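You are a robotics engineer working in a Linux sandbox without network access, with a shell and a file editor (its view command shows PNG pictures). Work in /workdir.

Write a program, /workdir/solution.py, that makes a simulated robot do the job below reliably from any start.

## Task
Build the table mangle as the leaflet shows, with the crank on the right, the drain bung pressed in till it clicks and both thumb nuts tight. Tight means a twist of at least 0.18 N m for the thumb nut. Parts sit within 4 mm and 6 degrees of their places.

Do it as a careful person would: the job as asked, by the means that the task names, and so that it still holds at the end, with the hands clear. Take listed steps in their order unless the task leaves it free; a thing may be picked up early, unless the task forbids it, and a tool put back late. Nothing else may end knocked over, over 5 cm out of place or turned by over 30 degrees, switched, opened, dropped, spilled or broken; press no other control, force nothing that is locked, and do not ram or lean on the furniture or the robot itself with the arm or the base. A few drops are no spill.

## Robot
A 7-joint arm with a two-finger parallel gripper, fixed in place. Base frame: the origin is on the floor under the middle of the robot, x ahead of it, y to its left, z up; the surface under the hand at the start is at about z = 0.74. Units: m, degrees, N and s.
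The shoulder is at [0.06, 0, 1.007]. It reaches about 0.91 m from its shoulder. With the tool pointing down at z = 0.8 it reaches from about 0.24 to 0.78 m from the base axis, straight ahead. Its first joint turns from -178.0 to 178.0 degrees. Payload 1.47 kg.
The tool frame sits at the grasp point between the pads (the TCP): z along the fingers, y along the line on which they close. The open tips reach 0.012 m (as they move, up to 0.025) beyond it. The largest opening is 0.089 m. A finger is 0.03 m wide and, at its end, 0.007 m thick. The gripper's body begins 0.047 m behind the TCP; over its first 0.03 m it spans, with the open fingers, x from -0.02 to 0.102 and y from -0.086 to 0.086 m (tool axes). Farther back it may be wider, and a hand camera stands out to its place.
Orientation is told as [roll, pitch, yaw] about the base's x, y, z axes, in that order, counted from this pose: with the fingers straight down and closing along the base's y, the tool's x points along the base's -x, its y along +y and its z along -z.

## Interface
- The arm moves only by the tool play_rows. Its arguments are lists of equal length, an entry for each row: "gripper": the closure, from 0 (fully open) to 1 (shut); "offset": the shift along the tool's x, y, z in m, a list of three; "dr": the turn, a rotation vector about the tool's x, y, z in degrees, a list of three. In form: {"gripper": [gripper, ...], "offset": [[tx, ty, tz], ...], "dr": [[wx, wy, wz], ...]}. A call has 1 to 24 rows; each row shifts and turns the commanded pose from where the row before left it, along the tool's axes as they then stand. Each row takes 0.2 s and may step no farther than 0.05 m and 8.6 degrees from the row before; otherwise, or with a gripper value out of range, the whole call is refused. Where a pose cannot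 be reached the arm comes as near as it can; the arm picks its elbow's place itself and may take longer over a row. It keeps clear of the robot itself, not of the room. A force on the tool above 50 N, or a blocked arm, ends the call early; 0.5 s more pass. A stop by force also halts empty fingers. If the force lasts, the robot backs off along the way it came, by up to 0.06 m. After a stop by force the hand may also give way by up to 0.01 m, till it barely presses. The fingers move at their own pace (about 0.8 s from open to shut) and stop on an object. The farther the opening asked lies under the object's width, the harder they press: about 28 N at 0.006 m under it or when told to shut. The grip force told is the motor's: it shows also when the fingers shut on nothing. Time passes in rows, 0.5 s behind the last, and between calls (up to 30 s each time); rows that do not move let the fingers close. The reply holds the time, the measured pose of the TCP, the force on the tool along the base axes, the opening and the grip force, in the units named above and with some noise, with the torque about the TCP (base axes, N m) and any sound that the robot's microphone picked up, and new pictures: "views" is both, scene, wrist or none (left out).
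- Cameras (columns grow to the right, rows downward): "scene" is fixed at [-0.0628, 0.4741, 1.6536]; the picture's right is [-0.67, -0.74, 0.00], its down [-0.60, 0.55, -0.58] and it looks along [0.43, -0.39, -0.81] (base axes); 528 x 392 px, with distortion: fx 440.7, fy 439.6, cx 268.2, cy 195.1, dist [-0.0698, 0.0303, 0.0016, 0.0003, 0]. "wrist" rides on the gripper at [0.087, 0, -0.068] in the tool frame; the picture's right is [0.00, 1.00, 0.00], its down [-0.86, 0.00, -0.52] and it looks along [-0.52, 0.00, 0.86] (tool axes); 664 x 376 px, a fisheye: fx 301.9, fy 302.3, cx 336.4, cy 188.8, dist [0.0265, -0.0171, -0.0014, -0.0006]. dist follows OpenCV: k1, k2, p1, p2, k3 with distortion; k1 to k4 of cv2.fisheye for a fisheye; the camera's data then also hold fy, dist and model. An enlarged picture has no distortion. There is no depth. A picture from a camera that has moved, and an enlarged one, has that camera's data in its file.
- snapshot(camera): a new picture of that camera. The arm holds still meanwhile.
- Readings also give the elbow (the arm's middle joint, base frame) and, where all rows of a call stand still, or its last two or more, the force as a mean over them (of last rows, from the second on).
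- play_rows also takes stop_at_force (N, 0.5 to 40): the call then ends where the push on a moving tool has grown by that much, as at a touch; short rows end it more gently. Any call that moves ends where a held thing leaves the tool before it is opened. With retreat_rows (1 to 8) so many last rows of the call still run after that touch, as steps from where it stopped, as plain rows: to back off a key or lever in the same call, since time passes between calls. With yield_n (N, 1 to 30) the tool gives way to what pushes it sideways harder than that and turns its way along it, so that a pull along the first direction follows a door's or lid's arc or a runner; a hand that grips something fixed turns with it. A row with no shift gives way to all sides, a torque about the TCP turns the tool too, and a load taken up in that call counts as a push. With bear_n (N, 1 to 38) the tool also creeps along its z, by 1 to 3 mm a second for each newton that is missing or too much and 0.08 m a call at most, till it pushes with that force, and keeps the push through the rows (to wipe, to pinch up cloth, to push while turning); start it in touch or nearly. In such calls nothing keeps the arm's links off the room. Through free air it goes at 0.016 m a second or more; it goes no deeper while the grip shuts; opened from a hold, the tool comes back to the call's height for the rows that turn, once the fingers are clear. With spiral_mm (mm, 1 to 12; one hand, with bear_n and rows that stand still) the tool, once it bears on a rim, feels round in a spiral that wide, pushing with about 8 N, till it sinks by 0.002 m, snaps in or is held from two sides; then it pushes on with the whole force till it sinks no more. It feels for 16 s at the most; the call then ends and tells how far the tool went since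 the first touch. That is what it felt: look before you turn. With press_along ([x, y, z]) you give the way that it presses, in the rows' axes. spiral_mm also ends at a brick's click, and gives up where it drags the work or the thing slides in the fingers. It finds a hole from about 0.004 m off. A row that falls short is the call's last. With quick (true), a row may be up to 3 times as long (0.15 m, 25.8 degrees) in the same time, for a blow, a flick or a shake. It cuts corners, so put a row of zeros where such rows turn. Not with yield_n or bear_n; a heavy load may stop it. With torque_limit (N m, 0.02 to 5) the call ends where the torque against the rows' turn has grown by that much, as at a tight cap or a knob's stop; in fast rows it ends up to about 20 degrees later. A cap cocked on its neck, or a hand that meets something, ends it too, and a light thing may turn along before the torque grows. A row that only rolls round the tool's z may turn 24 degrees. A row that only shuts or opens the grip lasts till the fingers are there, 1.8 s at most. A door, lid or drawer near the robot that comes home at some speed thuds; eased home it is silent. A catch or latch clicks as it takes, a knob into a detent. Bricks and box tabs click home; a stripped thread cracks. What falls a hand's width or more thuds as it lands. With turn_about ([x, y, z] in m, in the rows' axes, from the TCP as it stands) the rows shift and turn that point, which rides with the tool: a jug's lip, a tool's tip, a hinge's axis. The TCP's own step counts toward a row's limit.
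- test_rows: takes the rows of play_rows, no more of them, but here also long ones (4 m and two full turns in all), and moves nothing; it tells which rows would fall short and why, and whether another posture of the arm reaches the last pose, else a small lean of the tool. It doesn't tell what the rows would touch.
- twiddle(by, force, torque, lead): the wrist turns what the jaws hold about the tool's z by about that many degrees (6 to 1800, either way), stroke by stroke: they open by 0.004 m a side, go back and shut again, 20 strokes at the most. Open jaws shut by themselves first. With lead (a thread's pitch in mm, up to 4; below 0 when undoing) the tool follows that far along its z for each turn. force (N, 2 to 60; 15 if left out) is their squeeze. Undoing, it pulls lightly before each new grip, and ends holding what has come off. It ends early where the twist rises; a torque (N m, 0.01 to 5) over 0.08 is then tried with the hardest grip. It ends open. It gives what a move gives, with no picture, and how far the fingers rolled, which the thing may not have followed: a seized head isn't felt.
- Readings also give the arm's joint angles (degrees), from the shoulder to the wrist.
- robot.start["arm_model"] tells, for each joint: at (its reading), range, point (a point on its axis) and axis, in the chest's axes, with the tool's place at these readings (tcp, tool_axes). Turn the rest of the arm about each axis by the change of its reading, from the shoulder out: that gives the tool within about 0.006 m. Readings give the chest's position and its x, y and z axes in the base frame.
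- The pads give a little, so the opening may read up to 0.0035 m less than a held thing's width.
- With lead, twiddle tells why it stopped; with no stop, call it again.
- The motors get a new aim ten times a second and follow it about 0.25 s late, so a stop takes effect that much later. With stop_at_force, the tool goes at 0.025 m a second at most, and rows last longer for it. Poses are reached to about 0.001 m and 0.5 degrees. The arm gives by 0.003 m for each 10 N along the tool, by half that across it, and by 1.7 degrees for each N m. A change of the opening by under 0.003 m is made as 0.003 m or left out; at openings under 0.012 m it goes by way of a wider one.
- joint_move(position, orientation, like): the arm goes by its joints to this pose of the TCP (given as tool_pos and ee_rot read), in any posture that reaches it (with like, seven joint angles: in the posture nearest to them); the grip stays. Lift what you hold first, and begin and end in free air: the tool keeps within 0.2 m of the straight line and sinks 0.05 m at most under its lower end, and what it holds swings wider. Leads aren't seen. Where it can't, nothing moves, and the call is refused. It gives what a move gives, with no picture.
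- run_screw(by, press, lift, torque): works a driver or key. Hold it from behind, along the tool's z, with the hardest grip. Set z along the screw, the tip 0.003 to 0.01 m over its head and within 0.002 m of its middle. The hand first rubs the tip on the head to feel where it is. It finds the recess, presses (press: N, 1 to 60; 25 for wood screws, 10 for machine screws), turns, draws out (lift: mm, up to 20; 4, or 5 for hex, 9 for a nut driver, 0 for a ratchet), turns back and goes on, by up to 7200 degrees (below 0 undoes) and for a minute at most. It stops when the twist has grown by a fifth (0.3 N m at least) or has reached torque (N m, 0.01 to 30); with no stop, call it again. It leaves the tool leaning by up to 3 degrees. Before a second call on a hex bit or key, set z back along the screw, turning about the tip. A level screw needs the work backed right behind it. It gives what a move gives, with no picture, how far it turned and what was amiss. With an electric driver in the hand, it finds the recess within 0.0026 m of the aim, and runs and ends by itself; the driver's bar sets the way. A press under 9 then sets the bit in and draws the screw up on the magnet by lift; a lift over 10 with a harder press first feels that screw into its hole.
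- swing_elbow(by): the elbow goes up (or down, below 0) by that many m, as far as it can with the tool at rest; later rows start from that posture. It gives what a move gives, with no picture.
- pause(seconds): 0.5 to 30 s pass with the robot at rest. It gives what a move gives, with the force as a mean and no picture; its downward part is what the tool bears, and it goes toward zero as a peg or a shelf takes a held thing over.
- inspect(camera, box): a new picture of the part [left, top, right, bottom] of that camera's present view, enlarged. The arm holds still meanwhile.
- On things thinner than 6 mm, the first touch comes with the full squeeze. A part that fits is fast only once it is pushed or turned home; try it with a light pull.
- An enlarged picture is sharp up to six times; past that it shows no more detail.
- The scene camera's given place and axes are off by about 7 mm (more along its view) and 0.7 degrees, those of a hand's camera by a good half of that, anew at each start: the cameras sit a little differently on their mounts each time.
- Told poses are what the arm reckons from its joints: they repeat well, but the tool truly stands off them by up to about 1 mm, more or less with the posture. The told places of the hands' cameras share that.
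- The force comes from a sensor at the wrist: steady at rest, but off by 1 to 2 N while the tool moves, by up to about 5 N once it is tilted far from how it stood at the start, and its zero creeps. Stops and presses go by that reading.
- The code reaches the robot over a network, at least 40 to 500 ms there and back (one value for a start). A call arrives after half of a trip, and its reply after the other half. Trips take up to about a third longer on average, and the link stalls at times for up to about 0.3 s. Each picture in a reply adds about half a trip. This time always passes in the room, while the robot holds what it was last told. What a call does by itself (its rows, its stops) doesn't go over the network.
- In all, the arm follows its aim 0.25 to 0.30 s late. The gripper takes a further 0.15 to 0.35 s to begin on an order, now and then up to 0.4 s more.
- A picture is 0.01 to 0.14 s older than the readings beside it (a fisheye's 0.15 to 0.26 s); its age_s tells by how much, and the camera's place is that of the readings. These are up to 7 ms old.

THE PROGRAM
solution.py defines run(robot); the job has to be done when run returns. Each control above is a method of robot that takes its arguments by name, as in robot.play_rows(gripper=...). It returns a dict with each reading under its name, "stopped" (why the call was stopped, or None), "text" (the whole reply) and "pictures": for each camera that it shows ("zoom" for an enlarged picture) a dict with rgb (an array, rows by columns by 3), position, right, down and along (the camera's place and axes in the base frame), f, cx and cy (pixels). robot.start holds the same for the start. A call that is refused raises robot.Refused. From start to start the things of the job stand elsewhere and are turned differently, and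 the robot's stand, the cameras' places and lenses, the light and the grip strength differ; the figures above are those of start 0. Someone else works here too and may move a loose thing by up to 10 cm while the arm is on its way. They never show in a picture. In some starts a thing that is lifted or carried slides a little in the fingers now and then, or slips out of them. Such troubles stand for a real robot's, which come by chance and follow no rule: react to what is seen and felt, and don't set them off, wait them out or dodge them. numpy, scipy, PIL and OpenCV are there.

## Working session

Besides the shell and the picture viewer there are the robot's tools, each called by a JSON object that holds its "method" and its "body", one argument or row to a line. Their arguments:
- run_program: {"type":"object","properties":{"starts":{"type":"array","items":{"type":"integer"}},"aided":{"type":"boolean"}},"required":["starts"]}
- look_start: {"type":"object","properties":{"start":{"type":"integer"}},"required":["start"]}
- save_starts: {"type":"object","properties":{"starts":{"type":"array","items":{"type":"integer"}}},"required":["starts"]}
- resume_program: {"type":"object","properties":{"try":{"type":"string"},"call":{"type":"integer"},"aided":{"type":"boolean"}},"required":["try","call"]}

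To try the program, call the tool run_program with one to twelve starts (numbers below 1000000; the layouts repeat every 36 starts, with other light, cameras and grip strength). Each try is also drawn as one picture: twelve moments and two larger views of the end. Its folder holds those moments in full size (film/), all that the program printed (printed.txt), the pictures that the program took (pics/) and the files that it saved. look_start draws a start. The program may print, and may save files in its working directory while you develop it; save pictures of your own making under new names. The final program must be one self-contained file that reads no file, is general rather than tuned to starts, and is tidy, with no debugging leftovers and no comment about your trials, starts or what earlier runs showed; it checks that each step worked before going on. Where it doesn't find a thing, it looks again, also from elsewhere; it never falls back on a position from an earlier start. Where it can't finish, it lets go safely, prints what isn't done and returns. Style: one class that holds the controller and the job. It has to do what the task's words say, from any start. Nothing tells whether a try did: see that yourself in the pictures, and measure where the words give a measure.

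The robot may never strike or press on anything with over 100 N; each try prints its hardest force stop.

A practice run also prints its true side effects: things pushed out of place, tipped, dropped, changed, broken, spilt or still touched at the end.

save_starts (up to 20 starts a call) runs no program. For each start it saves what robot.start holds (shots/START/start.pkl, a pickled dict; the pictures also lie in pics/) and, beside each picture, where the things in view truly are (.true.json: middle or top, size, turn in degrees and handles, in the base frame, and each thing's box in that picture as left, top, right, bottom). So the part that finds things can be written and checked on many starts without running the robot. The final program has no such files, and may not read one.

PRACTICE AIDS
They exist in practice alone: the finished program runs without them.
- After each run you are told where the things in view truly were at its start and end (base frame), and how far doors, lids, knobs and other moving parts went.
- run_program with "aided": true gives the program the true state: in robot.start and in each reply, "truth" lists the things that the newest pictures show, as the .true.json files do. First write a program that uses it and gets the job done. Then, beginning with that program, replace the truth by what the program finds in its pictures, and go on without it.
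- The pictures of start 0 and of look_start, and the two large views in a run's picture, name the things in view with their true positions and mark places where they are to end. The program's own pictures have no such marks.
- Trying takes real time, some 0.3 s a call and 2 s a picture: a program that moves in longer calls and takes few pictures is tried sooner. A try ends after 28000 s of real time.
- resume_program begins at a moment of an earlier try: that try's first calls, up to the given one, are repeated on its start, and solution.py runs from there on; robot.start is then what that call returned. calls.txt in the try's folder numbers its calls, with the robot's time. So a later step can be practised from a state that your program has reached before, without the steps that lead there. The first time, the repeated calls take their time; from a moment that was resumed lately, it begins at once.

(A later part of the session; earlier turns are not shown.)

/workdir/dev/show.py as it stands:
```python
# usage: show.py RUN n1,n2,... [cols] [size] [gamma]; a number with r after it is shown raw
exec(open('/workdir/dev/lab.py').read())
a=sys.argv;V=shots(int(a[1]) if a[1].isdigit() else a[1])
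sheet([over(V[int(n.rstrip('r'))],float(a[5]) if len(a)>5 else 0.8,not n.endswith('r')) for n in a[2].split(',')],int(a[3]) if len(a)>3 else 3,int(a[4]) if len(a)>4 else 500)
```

```bash
cd /workdir; grep -n "SLIP" -A14 runs/034_start50/log.txt | cut -c1-260 | head -30; echo; grep -n "SLIP block" -A12 runs/034_start41/log.txt | cut -c1-260 | head -20; echo;  grep -n "SLIP spring" -A12 runs/034_start47/log.txt | cut -c1-260 | head -20; sed -n 1,3p runs/034_start50/log.txt | cut -c1-200; grep '^ *[0-9]* frame' runs/034*/log.txt
```

```text
10:   79   SLIP pan after 7.1 s, 204 mm [-229.4 69.7 89.1 | -0.0 0.1 0.0] call 38
11-   79   FORGET pan [-229.4 69.7 89.1 | -0.0 0.1 0.0] pic 11 merit 0.93 firm 0.92
12-   79 SAY Trouble: the pan slipped out of the fingers. pic 11 call 38
13-   91    frame 0.82 891 [-0.0 0.2 0.1 | 0.0 0.0 0.0]
14-   91   seat pan pic 12 merit 0.09 sup 0.34 n 828 off 3.2 [1.2 -3.0 13.3 | 0.2 -0.0 0.0]
15-  105    ROBOT out of reach, approached as far as the arm can: row 9 (row 9: the arm is stretched; short by 0.018 m and 0.0 degrees) [-230.1 71.6 284.6 | -86.4 -148.0 -7.4] [76.5, 55.9, 13.8, 24.4, -12.8, 90.4, 7.5]
16-  105 SAY Trouble: the arm fell short. pic 15 call 51
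17-  115    frame 0.84 887 [0.1 -0.4 0.1 | 0.0 0.0 -0.0]
18-  115   seat pan pic 16 merit 0.09 sup 0.33 n 828 off 3.2 [1.3 -2.9 13.3 | 0.1 -0.0 0.0]
19-  129    ROBOT out of reach, approached as far as the arm can: row 9 (row 9: the arm is stretched; short by 0.017 m and 0.0 degrees) [-230.9 71.2 284.0 | -86.0 -148.4 -7.8] [77.1, 55.9, 11.6, 24.4, -11.2, 90.4, 6.9]
20-  129 SAY Trouble: the arm fell short. pic 19 call 64
21-  139    frame 0.83 890 [-0.2 0.4 0.1 | 0.0 0.0 0.0]
22-  139   seat pan pic 20 merit 0.11 sup 0.36 n 828 off 3.7 [2.7 -2.5 13.8 | 0.2 -0.3 0.2]
23-  153    ROBOT out of reach, approached as far as the arm can: row 9 (row 9: the arm is stretched; short by 0.017 m and 0.0 degrees) [-231.2 72.1 284.7 | -86.3 -147.7 -7.5] [78.1, 54.7, 6.4, 26.4, -6.3, 89.0, 6.3]
24-  153 SAY Trouble: the arm fell short. pic 23 call 77

124:  596   SLIP block after 6.2 s, 73 mm [320.6 4.5 55.0 | -0.3 -0.2 -92.4] call 300
125-  596   FORGET block [320.6 4.5 55.0 | -0.3 -0.2 -92.4] pic 63 merit 1.07 firm 0.80
126-  596 SAY Trouble: the block slipped out of the fingers. pic 63 call 300
127-  610    frame 0.84 538 [0.4 0.2 -0.2 | 0.0 0.0 0.0]
128-  610   seat block pic 64 merit 0.18 sup 0.47 n 529 off 0.6 [105.5 -0.2 124.0 | 0.1 0.0 0.6]
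129-  629     match block 0.61 sup 0.82 n 1990 [351.8 -2.4 11.4 | 80.6 61.2 -80.6] pics [65, 66, 67, 68]
130-  629     match block 0.31 sup 0.55 n 391 [-29.7 27.2 52.7 | 119.3 134.8 0.0] pics [65, 66, 67, 68]
131-  629     match block 0.31 sup 0.57 n 494 [-24.4 21.9 24.0 | 15.5 42.1 103.1] pics [65, 66, 67, 68]
132-  629     match block 0.75 sup 0.99 n 107 [524.7 236.8 32.1 | -170.9 -20.2 27.7] pics [65, 66, 67, 68]
133-  629   stock () {'fallen': True} ['block[524.7 236.8 32.1 | -170.9 -20.2 27.7]'] missing [] 99.0s
134-  662    ROBOT out of reach, approached as far as the arm can: row 9 (row 9: the arm is stretched; short by 0.008 m and 0.0 degrees) [520.2 195.9 138.6 | -100.5 -118.0 -26.8] [-0.3, 72.6, 24.9, 26.9, -1.0, 62.2, -50.6]
135-  662 SAY Trouble: the arm fell short. pic 68 call 317
136-  680    ROBOT out of reach, approached as far as the arm can: row 19 (row 19: the arm is stretched; short by 0.008 m and 0.0 degrees) [522.4 194.3 141.6 | -100.7 -118.1 -27.3] [7.4, 72.4, -10.0, 24.4, 34.5, 65.7, -57.9]

160:  922   SLIP spring after 14.5 s, 637 mm [-132.8 69.9 199.1 | 0.0 -0.2 90.3] call 398
161-  922   FORGET spring [-132.8 69.9 199.1 | 0.0 -0.2 90.3] pic 96 merit 0.87 firm 0.82
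162-  922 SAY Trouble: the spring slipped out of the fingers. pic 96 call 398
163-  935    frame 0.82 554 [1.3 0.4 -0.2 | 0.0 0.0 -0.0]
164-  935   seat spring pic 97 merit 0.24 sup 0.46 n 124 off 3.2 [-105.3 -3.2 148.0 | 0.0 0.0 -0.4]
165-  952     match spring 0.63 sup 1.00 n 54 [530.2 67.5 -0.3 | -14.8 -68.0 -21.5] pics [98, 99, 100, 101]
166-  952     match spring 0.42 sup 0.55 n 365 [-190.1 199.2 -1.7 | -0.1 -90.0 -0.1] pics [98, 99, 100, 101]
167-  952     match spring 0.60 sup 0.66 n 360 [-133.4 197.9 2.2 | 7.8 -15.1 54.4] pics [98, 99, 100, 101]
168-  952     match spring 0.47 sup 0.64 n 321 [75.4 45.0 39.8 | 68.7 -69.6 68.7] pics [98, 99, 100, 101]
169-  952     match spring 0.32 sup 0.47 n 221 [-79.8 22.0 33.9 | -69.8 -68.9 -69.8] pics [98, 99, 100, 101]
170-  952   stock () {'fallen': True} ['spring[530.2 67.5 -0.3 | -14.8 -68.0 -21.5]'] missing [] 78.8s
171-  988    ROBOT out of reach, approached as far as the arm can: row 20 (row 20: the arm is stretched; short by 0.016 m and 0.0 degrees) [509.1 25.7 122.0 | -113.7 -107.7 -30.5] [-103.3, 77.0, 2.0, 18.5, 24.2, 68.2, -60.9]
172-  988 SAY Trouble: the arm fell short. pic 101 call 414
    0 /workdir/runs/034_start50
   40   stock () {} 14 missing [] 44.4s
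   40 frame [304.2 487.2 749.0 | 0.0 0.0 -44.8] camera [91.9 3.0 -69.3 | -24.5 -24.1 87.7]
runs/034_start39/log.txt:   44 frame [303.6 347.0 749.0 | 0.0 0.0 -44.8] camera [90.7 1.6 -74.0 | -25.1 -24.3 87.4]
runs/034_start40/log.txt:   42 frame [381.8 -339.2 748.9 | -0.0 -0.0 -135.1] camera [85.1 1.7 -65.4 | -24.8 -24.0 87.6]
runs/034_start41/log.txt:   40 frame [339.3 382.1 748.9 | 0.0 0.0 -44.8] camera [86.6 -1.3 -70.0 | -24.5 -24.9 87.4]
runs/034_start42/log.txt:   45 frame [410.5 381.6 748.9 | 0.0 0.0 -45.2] camera [89.4 -0.3 -73.3 | -24.7 -24.5 87.5]
runs/034_start44/log.txt:   41 frame [445.2 276.1 749.0 | 0.0 0.0 -44.8] camera [89.1 3.5 -68.1 | -24.3 -24.4 87.4]
runs/034_start46/log.txt:   38 frame [409.4 79.4 748.9 | 0.0 0.0 -90.0] camera [83.5 0.2 -68.9 | -24.4 -24.7 87.6]
runs/034_start47/log.txt:   42 frame [310.5 -410.2 749.0 | -0.0 -0.0 -135.0] camera [89.2 -2.1 -72.3 | -24.9 -24.5 87.9]
runs/034_start50/log.txt:   40 frame [304.2 487.2 749.0 | 0.0 0.0 -44.8] camera [91.9 3.0 -69.3 | -24.5 -24.1 87.7]
```

```bash
cd /workdir; cat dev/lab.py; cat dev/ed.py; cat dev/t11.py; cat dev/t13.py; cat dev/t16.py
```

```text
import sys,time,pickle,json,glob,os
exec(''.join(open(f).read() for f in sorted(glob.glob('/workdir/src/[a-y]_*.py'))))
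cv2.setNumThreads(1)
def pic(p):
    d=json.load(open(p+'.json'));d['rgb']=cv2.imread(p+'.png')[...,::-1].copy();v=view_of(d);v.told=v.pose;v.rgb=d['rgb'];return v
def survey(d):
    S=pickle.load(open(d+'/survey.pkl','rb'));V=[pic(f[:-4]) for f in sorted(glob.glob(d+'/pics/*zoom.png'))]
    if len(V)>len(S['views']): del V[11]
    for v,s in zip(V,S['views']):
        v.pose=v.told@S['mount'];v.tool=s['tool'];v.gap=s.get('gap',88.8);v.fingers=[(fingers_model(round(max(v.gap,0))),v.tool)]
    return S,V
def draw(v,items,blockers=(),im=None,col=(0,255,0),gamma=1):
    if im is None: im=(255*(v.rgb[...,::-1]/255)**gamma).astype(np.uint8).copy()
    for m,T in items:
        P,_,_=outline(v,m,T,blockers,3000)
        for u in project(v,P): cv2.circle(im,tuple(int(round(a*16)) for a in u),10,col,-1,cv2.LINE_AA,4)
    return im
def sheet(ims,cols=3,size=None,path='/tmp/a.png',flip=False):
    if size: ims=[cv2.resize(i,(size,size),interpolation=cv2.INTER_AREA) for i in ims]
    if flip: ims=[i[::-1,::-1] for i in ims]
    while len(ims)%cols: ims.append(np.zeros_like(ims[0]))
    cv2.imwrite(path,np.vstack([np.hstack(ims[i:i+cols]) for i in range(0,len(ims),cols)]))
NAMES={'drip pan':'pan','crank roller':'crank roller','plain roller':'plain roller','bronze bearing':'bearing','pressure block':'block','pressure spring':'spring','top bar':'bar','splash guard':'guard','thumb nut':'nut','drain bung':'bung'}
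def truth(n):
    t={(x['name'],tuple(x['centre'])):x for c in ('scene','wrist') for x in json.load(open(f'/workdir/shots/{n%36}/pics/000_{c}.true.json'))['things']}
    return [dict(x,name=NAMES[x['name']],c=np.array(x['centre'])*1000) for x in t.values() if x['name'] in NAMES]
def runs(): return [(int(d.split('start')[1]),d) for d in sorted(glob.glob('/workdir/runs/01[01]_*'))]
def shots(d):
    d=glob.glob('/workdir/runs/%03d_*'%d)[0] if isinstance(d,int) else glob.glob('/workdir/runs/'+d)[0]
    S=pickle.load(open(d+'/shots.pkl','rb'));F=sorted(glob.glob(d+'/pics/*zoom.png'),key=lambda f:int(os.path.basename(f).split('_')[0]));F=F[len(F)-len(S):];V={}
    for s,f in zip(S,F):
        v=pic(f[:-4]);v.pose=s['pose'];v.s=s;v.tool=s['tool'];v.fingers=[(fingers_model(round(max(s['gap'],0))),v.tool)];V[s['n']]=v
    return V
_K={}
def K():
    if not _K: _K.update(kit()); _K['frame']=model_of(frame_solids(),2)
    return _K
def over(v,gamma=0.8,lines=True):
    s=v.s;k=K();items=[(k['frame'],s['frame'])]+[(k[n].model,p) for n,p,_ in s['parts']]
    held=[(k[s['held'][0]].model,s['tool']@s['held'][1])] if s['held'] else []
    im=draw(v,[],gamma=gamma)
    if lines:
        for i,it in enumerate(items+held): im=draw(v,[it],[o for j,o in enumerate(items+held) if j!=i],im,(0,255,0) if i<len(items) else (0,255,255))
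    cv2.putText(im,str(s['n']),(5,22),0,0.8,(255,0,255),2);return im
def builder(v,without=None,near=None):
    """a builder with the world as it was at shot v; drops the loose part of that kind nearest to near (frame coords)"""
    class R: start=pickle.load(open('/workdir/shots/0/start.pkl','rb'))
    b=MangleBuilder(R);b.frame=v.s['frame']
    b.parts=[Record(kind=b.kinds[n],pose=p,placed=pl,fallen=False,views=[]) for n,p,pl in v.s['parts']]
    if without:
        b.parts=[p for p in b.parts if not(p.kind.name==without and not p.placed and norm((inv(b.frame)@p.pose)[:2,3]-near[:2])<60)]
    return b
def fmt(T): return '[%s | %s]'%(' '.join('%.1f'%x for x in T[:3,3]),' '.join('%.1f'%x for x in turn_of(T)))
def sub(f,a,b,n=1):
    f='/workdir/'+f; s=open(f).read(); assert s.count(a)>=1,(f,a); open(f,'w').write(s.replace(a,b) if n==0 else s.replace(a,b,n))
def cut(f,a,b,new):
    """replace from the start of a up to the start of b"""
    f='/workdir/'+f; s=open(f).read(); i=s.index(a); j=s.index(b,i+1) if b else len(s); open(f,'w').write(s[:i]+new+s[j:])
A,B,C,D,E,F,H='src/a_geometry.py','src/b_models.py','src/c_vision.py','src/d_arm.py','src/e_class.py','src/f_job.py','dev/h_log.py'
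# usage: t11.py RUN kind n1,n2,n3 x y z : rerun the fallen match
exec(open('/workdir/dev/lab.py').read())
a=sys.argv;V=shots(a[1]);vs=[V[int(n)] for n in a[3].split(',')];near=np.array([float(x) for x in a[4:7]])
b=builder(vs[-1],a[2],near);k=b.kinds[a[2]];t=time.time()
f=b.match(k,apply(b.frame,near),float(a[7]) if len(a)>7 else 0,vs,True);T=inv(b.frame)@f.pose
print('merit %.2f sup %.2f'%(f.merit,f.support),fmt(T),'middle',apply(T,k.model.middle).round(1),'z axis',T[:3,2].round(2),'%.1fs'%(time.time()-t))
sheet([draw(v,[(k.model,f.pose)],b.things(),gamma=0.8) for v in vs],3,500)
# offline: plan_move in recorded situations: RUN PIC KIND
exec(open('/workdir/dev/lab.py').read())
class Got(Exception): pass
def step_grips(b,name):
    def install(n,seat,grips,put,most_lift=0,aims=None): raise Got(grips,aims or [seat],most_lift)
    b.install=install
    try: {'pan':b.fit_pan,'bung':b.fit_bung,'bearing':lambda:b.fit_bearing(1),'crank roller':b.fit_crank_roller,'plain roller':b.fit_plain_roller,'block':lambda:b.fit_block(1),'spring':lambda:b.fit_spring(1),'bar':b.fit_bar,'nut':lambda:b.fit_nut(1),'guard':b.fit_guard}[name]()
    except Got as g: return g.args
for run,n,name in eval(sys.argv[1]):
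    b=builder(shots(run)[n]);S=pickle.load(open(glob.glob('/workdir/runs/'+run)[0]+'/state_0.pkl','rb'));b.rails=S['rails'];b.stands=[(b.kinds[k].model,p) for k,p in S['stands'] if k!='pan']
    p=[p for p in b.parts if p.kind.name==name and not p.placed][0];grips,seats,ml=step_grips(b,name);print(run,name,fmt(inv(b.frame)@p.pose))
    for _ in range(4):
        t=time.time();pl=b.plan([p],seats,grips,ml)
        if pl: print('   plan %.1f'%pl.cost);break
        m=b.plan_move(p,grips)
        if not m:
            try: tool,way=b.plan_drag(p)
            except RuntimeError as e: print('   ',e,time.time()-t);break
            print('   drag',fmt(inv(b.frame)@tool),(way@b.frame[:3,:3]).round(),'%.0fs'%(time.time()-t));p.pose=shift(*way)@p.pose;continue
        print('   take',fmt(inv(b.frame)@p.pose@m.grip.pose),'w %.0f'%m.grip.width,'put',fmt(inv(b.frame)@m.put),'%.1f %.0fs'%(m.grip.cost,time.time()-t));p.pose=shift(*apply(m.put,p.kind.model.middle)[:2],b.frame[2,3])@resting(p.kind.model,levelled(p.kind,m.put))
# offline Monte-Carlo: can the planner recover a part lying anywhere? usage: seed count [kinds]
seed,count=int(__import__('sys').argv[1]),int(__import__('sys').argv[2]);only=__import__('sys').argv[3:]
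exec(open('/workdir/dev/t5.py').read().split('for n in eval')[0])
exec(open('/workdir/dev/t13.py').read().split("lab.py').read())")[1].split('for run,n,name')[0])
ORDER=[('pan',shift(z=13.3)),('bung',shift(55,-28,13)),('bearing',shift(-105,0,50)),('bearing',shift(105,0,50)),('crank roller',shift(z=69)@spin('x',-90)),('plain roller',shift(z=113)),('block',shift(-105,0,124)),('block',shift(105,0,124)),('spring',shift(-105,0,148)),('spring',shift(105,0,148)),('bar',shift(z=171)),('nut',shift(-105,-20.5,183)),('nut',shift(105,20.5,183)),('guard',shift(0,57.9,13))]
FLIP=0
for case in range(seed,seed+count):
    rng=np.random.default_rng(case);n=int(rng.integers(36))
    class R: start=pickle.load(open(f'/workdir/shots/{n}/start.pkl','rb'))
    b=MangleBuilder(R);layout(b,n)
    b.stands=[(p.kind.model,p.pose) for p in b.parts if not p.kind.small and p.kind.name!='pan']
    b.rails=[(model_of(rail_solids(),2),b.frame@shift(270,155))]
    i=int(rng.choice([j for j,o in enumerate(ORDER) if not only or o[0] in only]));name=ORDER[i][0];k=b.kinds[name]
    for nm,seat in ORDER[:i]:
        for p in b.loose(b.kinds[nm])[:1]: b.forget(p)
        b.parts.append(Record(kind=b.kinds[nm],pose=b.frame@seat,placed=True))
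    for p in b.loose(k): b.forget(p)
    rests={'pan':[0,0,0,1],'bar':[0],'guard':[3],'crank roller':[0],'bung':[1]}.get(name,range(len(k.rests)))
    for _ in range(3000):
        rest=k.rests[rng.choice(rests)]
        if name=='pan': rest=resting(k.model,spin('x',180*(rng.random()<0.3)))
        if name=='bar': rest=resting(k.model,spin('x',90*(rng.random()<0.2)))
        pose=b.frame@shift(rng.uniform(-330,330),rng.uniform(-125,184))@spin('z',rng.uniform(0,360) if k.small else rng.normal(0,15)+180*rng.integers(2))@rest
        c=clearance([(k.model,pose)],b.obstacles(),30)
        if c>0 and (c<10 or case%2): break
    p=Record(kind=k,pose=pose,placed=False,fallen=False,views=[]);b.parts.append(p)
    grips,seats,ml=step_grips(b,name);out=[];t=time.time();first=fmt(inv(b.frame)@shift(*apply(pose,k.core)-pose[:3,3])@pose)
    for _ in range(8):
        pl=(name!='nut' or p.pose[2,2]>0.97) and b.plan([p],seats,grips,ml)
        if pl: out.append('ok%.0f'%pl.cost);break
        if name=='guard':
            if b.plan_tilt(p,seats): out.append('oktilt');break
            m=b.plan_lay(p,inv(b.frame)@b.rails[0][1]@shift(0,24,RAIL_TOP+2.5)@spin('x',90))
            if m: p.pose=b.frame@m.seat;out.append('lay');continue
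        else:
            m=b.plan_move(p,grips)
            if m:
                out.append('tip' if m.grip.tips else 'move');p.pose=shift(*apply(m.put,k.model.middle)[:2],b.frame[2,3])@resting(k.model,levelled(k,m.put));continue
        try: tool,way=b.plan_drag(p)
        except RuntimeError: out.append('NOROOM');break
        out.append('drag');p.pose=shift(*way*(0.5 if 'roller' in name else 1))@p.pose
    print(case,n,name,first,'c%.0f'%c,*out,'' if out[-1].startswith('ok') else 'FAIL','%.0fs'%(time.time()-t),flush=True)
```

```bash
cd /workdir; grep -n "SLIP guard" -A32 runs/034_start42/log.txt | cut -c1-230; ls runs/034_start42/ runs/034_start42/film
```

```text
177:  947   SLIP guard after 8.9 s, 252 mm [54.5 107.3 56.4 | 0.2 -16.8 -179.1] call 424
178-  947   FORGET guard [54.5 107.3 56.4 | 0.2 -16.8 -179.1] pic 88 merit 0.75 firm 0.40
179-  947 SAY Trouble: the guard slipped out of the fingers. pic 88 call 424
180-  962    frame 0.74 587 [0.4 0.3 0.3 | 0.0 0.0 -0.0]
181-  962   seat guard pic 89 merit 0.32 sup 0.64 n 307 off 5.1 [-0.7 63.7 13.1 | 1.4 0.1 0.0]
182-  981     match guard 1.58 sup 0.95 n 788 [109.9 124.1 1.5 | 0.0 -125.0 -128.7] pics [90, 91, 92, 93]
183-  981   stock () {'fallen': True} ['guard[109.9 124.1 1.5 | 0.0 -125.0 -128.7]'] missing [] 4.4s
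184-  998   FORGET guard [109.9 124.1 1.5 | 0.0 -125.0 -128.7] pic 96 merit 1.57 firm 0.93
185-  998     match guard 1.20 sup 0.76 n 752 [109.8 123.9 1.4 | -0.4 -126.7 -126.8] pics [94, 95, 96]
186- 1005   plan None 0.0s
187- 1005   plan None 0.0s
188- 1005   plan None 0.0s
189- 1005   plan None 0.1s
190- 1005   DRAG aside [109.8 123.9 2.5 | 0.4 -127.1 -127.1] tool [109.6 153.9 29.4 | 69.1 -166.2 -0.0] [-32. -32.   0.]
191- 1017    sink 20.0 left 8.0 F [-0.7 -0.2  0.5] 
192- 1022    bear 4 [ 1.8 -0.7  3.9] [78.4 121.4 29.6 | -69.1 165.9 -0.3] [18.9, 50.4, 29.7, 80.6, -27.7, 56.3, -125.0]
193- 1023    carried 84.9 s 1964 mm top 55
194- 1027   FORGET guard [87.6 101.5 2.5 | 0.4 -127.1 -127.1] pic 97 merit 1.53 firm 0.99
195- 1027 SAY Trouble: the guard was hemmed in. pic 97 call 456
196- 1042    frame 0.74 551 [-0.1 -0.1 0.2 | 0.0 0.0 0.0]
197- 1042   seat guard pic 98 merit 0.33 sup 0.67 n 310 off 5.1 [0.3 63.7 13.1 | 1.3 -0.1 0.1]
198- 1059     match guard 1.76 sup 1.00 n 690 [109.0 184.4 2.0 | 89.8 0.7 0.0] pics [99, 100, 101, 102]
199- 1059   stock () {'fallen': True} ['guard[109.0 184.4 2.0 | 89.8 0.7 0.0]'] missing [] 3.2s
200- 1076   FORGET guard [109.0 184.4 2.0 | 89.8 0.7 0.0] pic 105 merit 1.70 firm 1.00
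201- 1076     match guard 1.13 sup 0.72 n 937 [110.0 124.3 1.6 | -0.3 -126.0 -127.7] pics [103, 104, 105]
202- 1083   plan None 0.0s
203- 1083   plan None 0.0s
204- 1083   plan None 0.0s
205- 1083   plan None 0.0s
206- 1083   DRAG aside [110.0 124.2 2.5 | 0.3 -127.1 -127.1] tool [109.8 154.2 29.4 | 166.4 -68.7 -0.0] [-32. -32.   0.]
207- 1096    sink 20.0 left 8.3 F [-0.9 -0.3  1.3] 
208- 1099    bear 4 [ 1.7 -0.9  4.4] [79.2 123.5 29.5 | -166.0 68.5 0.3] [49.7, 46.9, -13.4, 81.4, 12.4, 52.7, 122.9]
209- 1104   FORGET guard [87.8 101.9 2.5 | 0.3 -127.1 -127.1] pic 106 merit 1.54 firm 0.99
runs/034_start42/:
calls.txt
film
film.png
log.txt
pics
printed.txt
shots.pkl
solution.py
state_0.pkl
state_1.pkl
state_10.pkl
state_11.pkl
state_12.pkl
state_13.pkl
state_2.pkl
state_3.pkl
state_4.pkl
state_5.pkl
state_6.pkl
state_7.pkl
state_8.pkl
state_9.pkl

runs/034_start42/film:
00_0s.png
01_70s.png
02_106s.png
03_181s.png
04_285s.png
05_395s.png
06_621s.png
07_822s.png
08_1017s.png
09_1255s.png
10_1469s.png
11_1804s.png
```

```bash
cd /workdir; python3 dev/show.py 034_start42 94,95,96,97,103,104r 3 500
```

```text
(no output)
```

View /tmp/a.png

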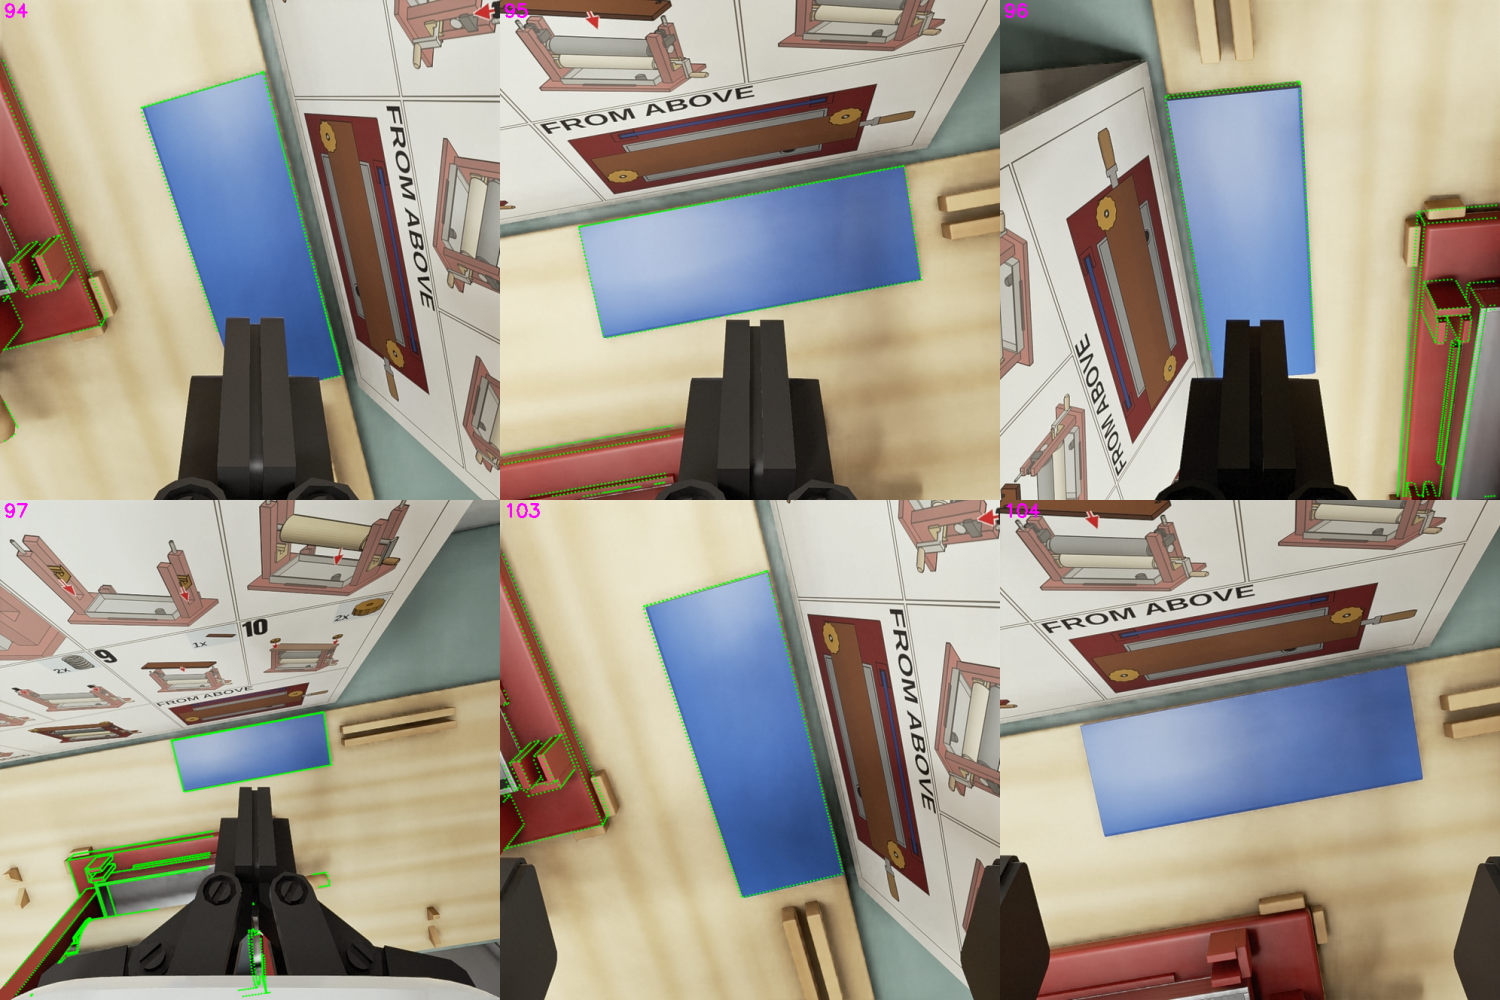

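```bash
cd /workdir; awk '$1>=255 && $1<=345' runs/034_start39/log.txt | cut -c1-220; echo ...; awk '$1>=985 && $1<=1020' runs/034_start39/log.txt | cut -c1-220;  echo ...; awk '$1>=1300 && $1<=1360' runs/034_start39/log.txt | cut -c1-220; echo ...; grep -n "SAY\|SLIP\|aside" runs/034_start39/log.txt | tail -22 | cut -c1-200
```

```text
  262   FORGET bung [-72.5 121.5 8.5 | -12.4 89.4 12.4] pic 31 merit 1.04 firm 0.77
  262     match bung 0.80 sup 0.73 n 718 [-72.2 120.8 8.2 | -118.2 -17.6 -118.2] pics [29, 30, 31]
  273   ends pic 33 [-72.2 120.4 7.9 | -118.5 -17.0 -118.5]
  273   plan cost 18.7 lift 2.2 take [-72.2 120.4 7.9 | -118.5 -17.0 -118.5] grip [20.6 0.0 34.5 | 172.6 0.0 -51.1] 0.6s
  290    sink 18.2 left 0.0 F [0.6 0.3 0.3] 
  294   picked pic 34 merit 0.72 firm 0.76 moved [-0.0 -0.5 0.5 | -0.4 -0.0 -0.0] gap 16.8 F [0.7 0.4 0.4] grip 17.7
  296    ROBOT out of reach, approached as far as the arm can: row 1 [-38.2 130.3 58.2 | 17.1 -122.1 9.3] [24.2, 48.4, 18.2, 87.4, 39.2, 75.9, -132.2]
  296    elbow [0.3508, 0.0119, 1.0691] [0.283, 0.118, 1.1641] [24.2, 48.4, 18.2, 87.4, 39.2, 75.9, -132.2]
  301    hold bung pic 35 0.80 216 [ 0.  -0.3  0. ] [-0. -0.  0.]
  301    frame 1.00 91 [0.9 -1.0 -0.6 | 0.0 0.0 -0.0]
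  305    sink 4.5 left 0.0 F [-0.5 -1.1  5.9] [54.6 -27.7 18.0 | -0.3 0.2 120.3]
  305    carried 11.7 s 207 mm top 31
  312    frame 0.62 739 [-0.9 0.1 -0.0 | 0.0 0.0 0.0]
  312   seat bung pic 36 merit 0.04 sup 0.24 n 214 off 3.7 [58.1 -26.3 13.2 | -0.1 -0.1 0.1]
  312 SAY Trouble: the bung is not in its place. pic 36 call 137
  323    frame 0.63 808 [0.0 0.0 0.0 | 0.0 0.0 0.0]
  323   seat bung pic 37 merit 0.03 sup 0.19 n 216 off 4.1 [58.3 -25.8 13.1 | 0.1 -0.0 -0.8]
  342     match bung 0.63 sup 0.81 n 829 [56.3 -27.2 26.3 | 125.0 -4.9 125.0] pics [38, 39, 40, 41]
  342     match bung 0.55 sup 0.78 n 229 [539.1 233.0 -3.9 | 10.4 -64.2 16.4] pics [38, 39, 40, 41]
  342     match bung 0.43 sup 0.61 n 339 [-78.7 254.7 -5.3 | 60.1 -22.9 127.1] pics [38, 39, 40, 41]
  342     match bung 0.57 sup 0.82 n 126 [308.3 29.7 16.6 | 66.8 -70.7 66.9] pics [38, 39, 40, 41]
  342     match bung 0.38 sup 0.47 n 218 [272.1 155.7 35.6 | -135.0 -3.8 -115.8] pics [38, 39, 40, 41]
  342     match bung 0.58 sup 0.80 n 799 [56.2 -27.2 26.2 | 124.0 -4.9 125.9] pics [38, 39, 40, 41]
  342     match bung 0.39 sup 0.70 n 245 [-175.3 35.0 47.6 | -77.8 -65.7 -75.3] pics [38, 39, 40, 41]
  342   stock () {'fallen': True} ['bung[56.3 -27.2 26.3 | 125.0 -4.9 125.0]'] missing [] 65.1s
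...
  990    sink 17.6 left 0.0 F [0.6 0.4 0.8] 
  994   picked pic 104 merit 0.66 firm 0.75 moved [-0.1 -0.4 0.3 | -0.3 -0.0 -0.0] gap 16.8 F [0.7 0.5 0.7] grip 16.8
  996    ROBOT out of reach, approached as far as the arm can: row 1 [20.7 132.5 59.3 | 20.8 -121.6 11.2] [22.8, 52.2, 13.7, 78.6, 36.0, 85.6, -135.0]
  996    elbow [0.3562, 0.0002, 1.042] [0.2973, 0.1131, 1.146] [22.8, 52.2, 13.7, 78.6, 36.0, 85.6, -135.0]
 1002    hold bung pic 105 0.82 216 [ 0.1 -0.3  0.1] [-0. -0.  0.]
 1002    frame 0.97 90 [0.9 -0.6 -0.2 | 0.0 0.0 -0.0]
 1006    sink 4.9 left 2.5 F [0.4 0.3 0.9] [54.5 -27.3 17.8 | -0.0 -0.0 120.3]
 1008    bear 6.0 [-0.67 -1.13  6.46] [44.0 -8.8 52.6 | 74.5 129.7 -22.2] [60.1, 26.6, -5.6, 110.5, -9.3, 74.5, -16.1]
 1008    carried 14.3 s 189 mm top 31
 1015    frame 0.67 785 [-0.7 0.3 -0.0 | 0.0 0.0 0.0]
 1015   seat bung pic 106 merit 0.02 sup 0.09 n 214 off 5.0 [56.9 -23.3 12.8 | 0.0 -0.1 0.3]
 1015 SAY Trouble: the bung is not in its place. pic 106 call 377
...
 1307    sink 18.2 left 0.0 F [1.2 1.  0.9] 
 1311   picked pic 142 merit 0.67 firm 0.75 moved [-0.1 -0.4 0.0 | -0.1 -0.0 -0.0] gap 16.8 F [1.1 0.7 1.1] grip 17.1
 1312    ROBOT out of reach, approached as far as the arm can: row 1 [-8.9 130.3 59.0 | 12.6 -122.3 6.5] [17.7, 47.4, 22.0, 90.9, 38.1, 73.0, -132.0]
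 1312    elbow [0.351, -0.0169, 1.0669] [0.291, 0.094, 1.17] [17.7, 47.4, 22.0, 90.9, 38.1, 73.0, -132.0]
 1318    hold bung pic 143 0.84 214 [ 0.  -0.3  0. ] [-0. -0.  0.]
 1318    frame 1.00 85 [0.6 0.1 0.3 | 0.0 0.0 0.0]
 1327    sink 4.5 left 2.6 F [1.3 0.5 1.1] [54.8 -27.5 17.9 | -0.1 0.1 120.3]
 1329    bear 6.0 [ 0.31 -0.63  6.13] [45.2 -9.8 53.0 | 74.8 130.4 -22.2] [50.6, 26.0, 4.6, 111.1, -13.1, 74.5, -13.3]
 1331    hold bung pic 144 0.83 212 [-0.  -0.1 -0. ] [-0. -0.  0.]
 1331    frame 1.00 82 [0.2 0.1 0.0 | 0.0 0.0 -0.0]
 1338    sink 4.6 left 2.7 F [0.7 0.5 1.9] [54.3 -27.5 17.9 | 0.1 0.2 120.3]
 1340    bear 6.0 [-0.14 -0.44  5.54] [44.5 -9.6 53.0 | 74.8 130.2 -22.3] [50.5, 26.2, 4.8, 110.8, -13.2, 74.8, -13.1]
 1342    hold bung pic 145 0.83 212 [-0. -0. -0.] [-0. -0.  0.]
 1342    frame 1.00 82 [0.2 0.1 0.1 | 0.0 0.0 -0.0]
 1347    sink 4.2 left 2.6 F [1.1 0.6 0.9] [53.7 -26.3 17.9 | 0.0 0.2 120.3]
 1349    bear 6.0 [0.1  0.14 5.8 ] [44.0 -8.4 52.8 | 74.8 130.2 -22.3] [50.2, 26.4, 5.1, 110.5, -13.3, 74.9, -13.1]
 1351    hold bung pic 146 0.83 212 [-0.  -0.  -0.1] [-0. -0.  0.]
 1351    frame 0.97 86 [-0.4 0.3 0.1 | 0.0 0.0 -0.1]
 1356    sink 4.6 left 2.5 F [1.  0.7 1.2] [54.8 -28.8 17.7 | 0.0 0.2 120.3]
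 1356    carried 46.6 s 276 mm top 31
...
374: 2158 SAY Trouble: the hand has no room to get at the spring. pic 225 call 873
376: 2170   move aside [-81.6 44.6 33.1 | 69.0 -69.5 69.0] -> None 1.2s
377: 2170 SAY Trouble: the hand has no room to get at the spring. pic 226 call 879
379: 2183   move aside [-81.6 44.6 33.1 | 69.0 -69.5 69.0] -> None 1.2s
380: 2183 SAY Trouble: the hand has no room to get at the spring. pic 227 call 885
382: 2196   move aside [-81.6 44.6 33.1 | 69.0 -69.5 69.0] -> None 1.2s
383: 2196 SAY Trouble: the hand has no room to get at the spring. pic 228 call 891
385: 2209   move aside [-81.6 44.6 33.1 | 69.0 -69.5 69.0] -> None 1.2s
386: 2209 SAY Trouble: the hand has no room to get at the spring. pic 229 call 897
388: 2222   move aside [-81.6 44.6 33.1 | 69.0 -69.5 69.0] -> None 1.2s
389: 2222 SAY Trouble: the hand has no room to get at the spring. pic 230 call 903
391: 2235   move aside [-81.6 44.6 33.1 | 69.0 -69.5 69.0] -> None 1.2s
392: 2235 SAY Trouble: the hand has no room to get at the spring. pic 231 call 909
394: 2248   move aside [-81.6 44.6 33.1 | 69.0 -69.5 69.0] -> None 1.2s
395: 2248 SAY Trouble: the hand has no room to get at the spring. pic 232 call 915
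397: 2260   move aside [-81.6 44.6 33.1 | 69.0 -69.5 69.0] -> None 1.2s
398: 2260 SAY Trouble: the hand has no room to get at the spring. pic 233 call 921
400: 2273   move aside [-81.6 44.6 33.1 | 69.0 -69.5 69.0] -> None 1.1s
401: 2273 SAY Trouble: the hand has no room to get at the spring. pic 234 call 927
403: 2286   move aside [-81.6 44.6 33.1 | 69.0 -69.5 69.0] -> None 1.2s
404: 2286 SAY Trouble: the hand has no room to get at the spring. pic 235 call 933
405: 2286 SAY Stopped: a step went wrong too often. Not done: the right spring, the top bar, the left thumb nut, the right thumb nut, the splash guard. pic 235 call 933
```

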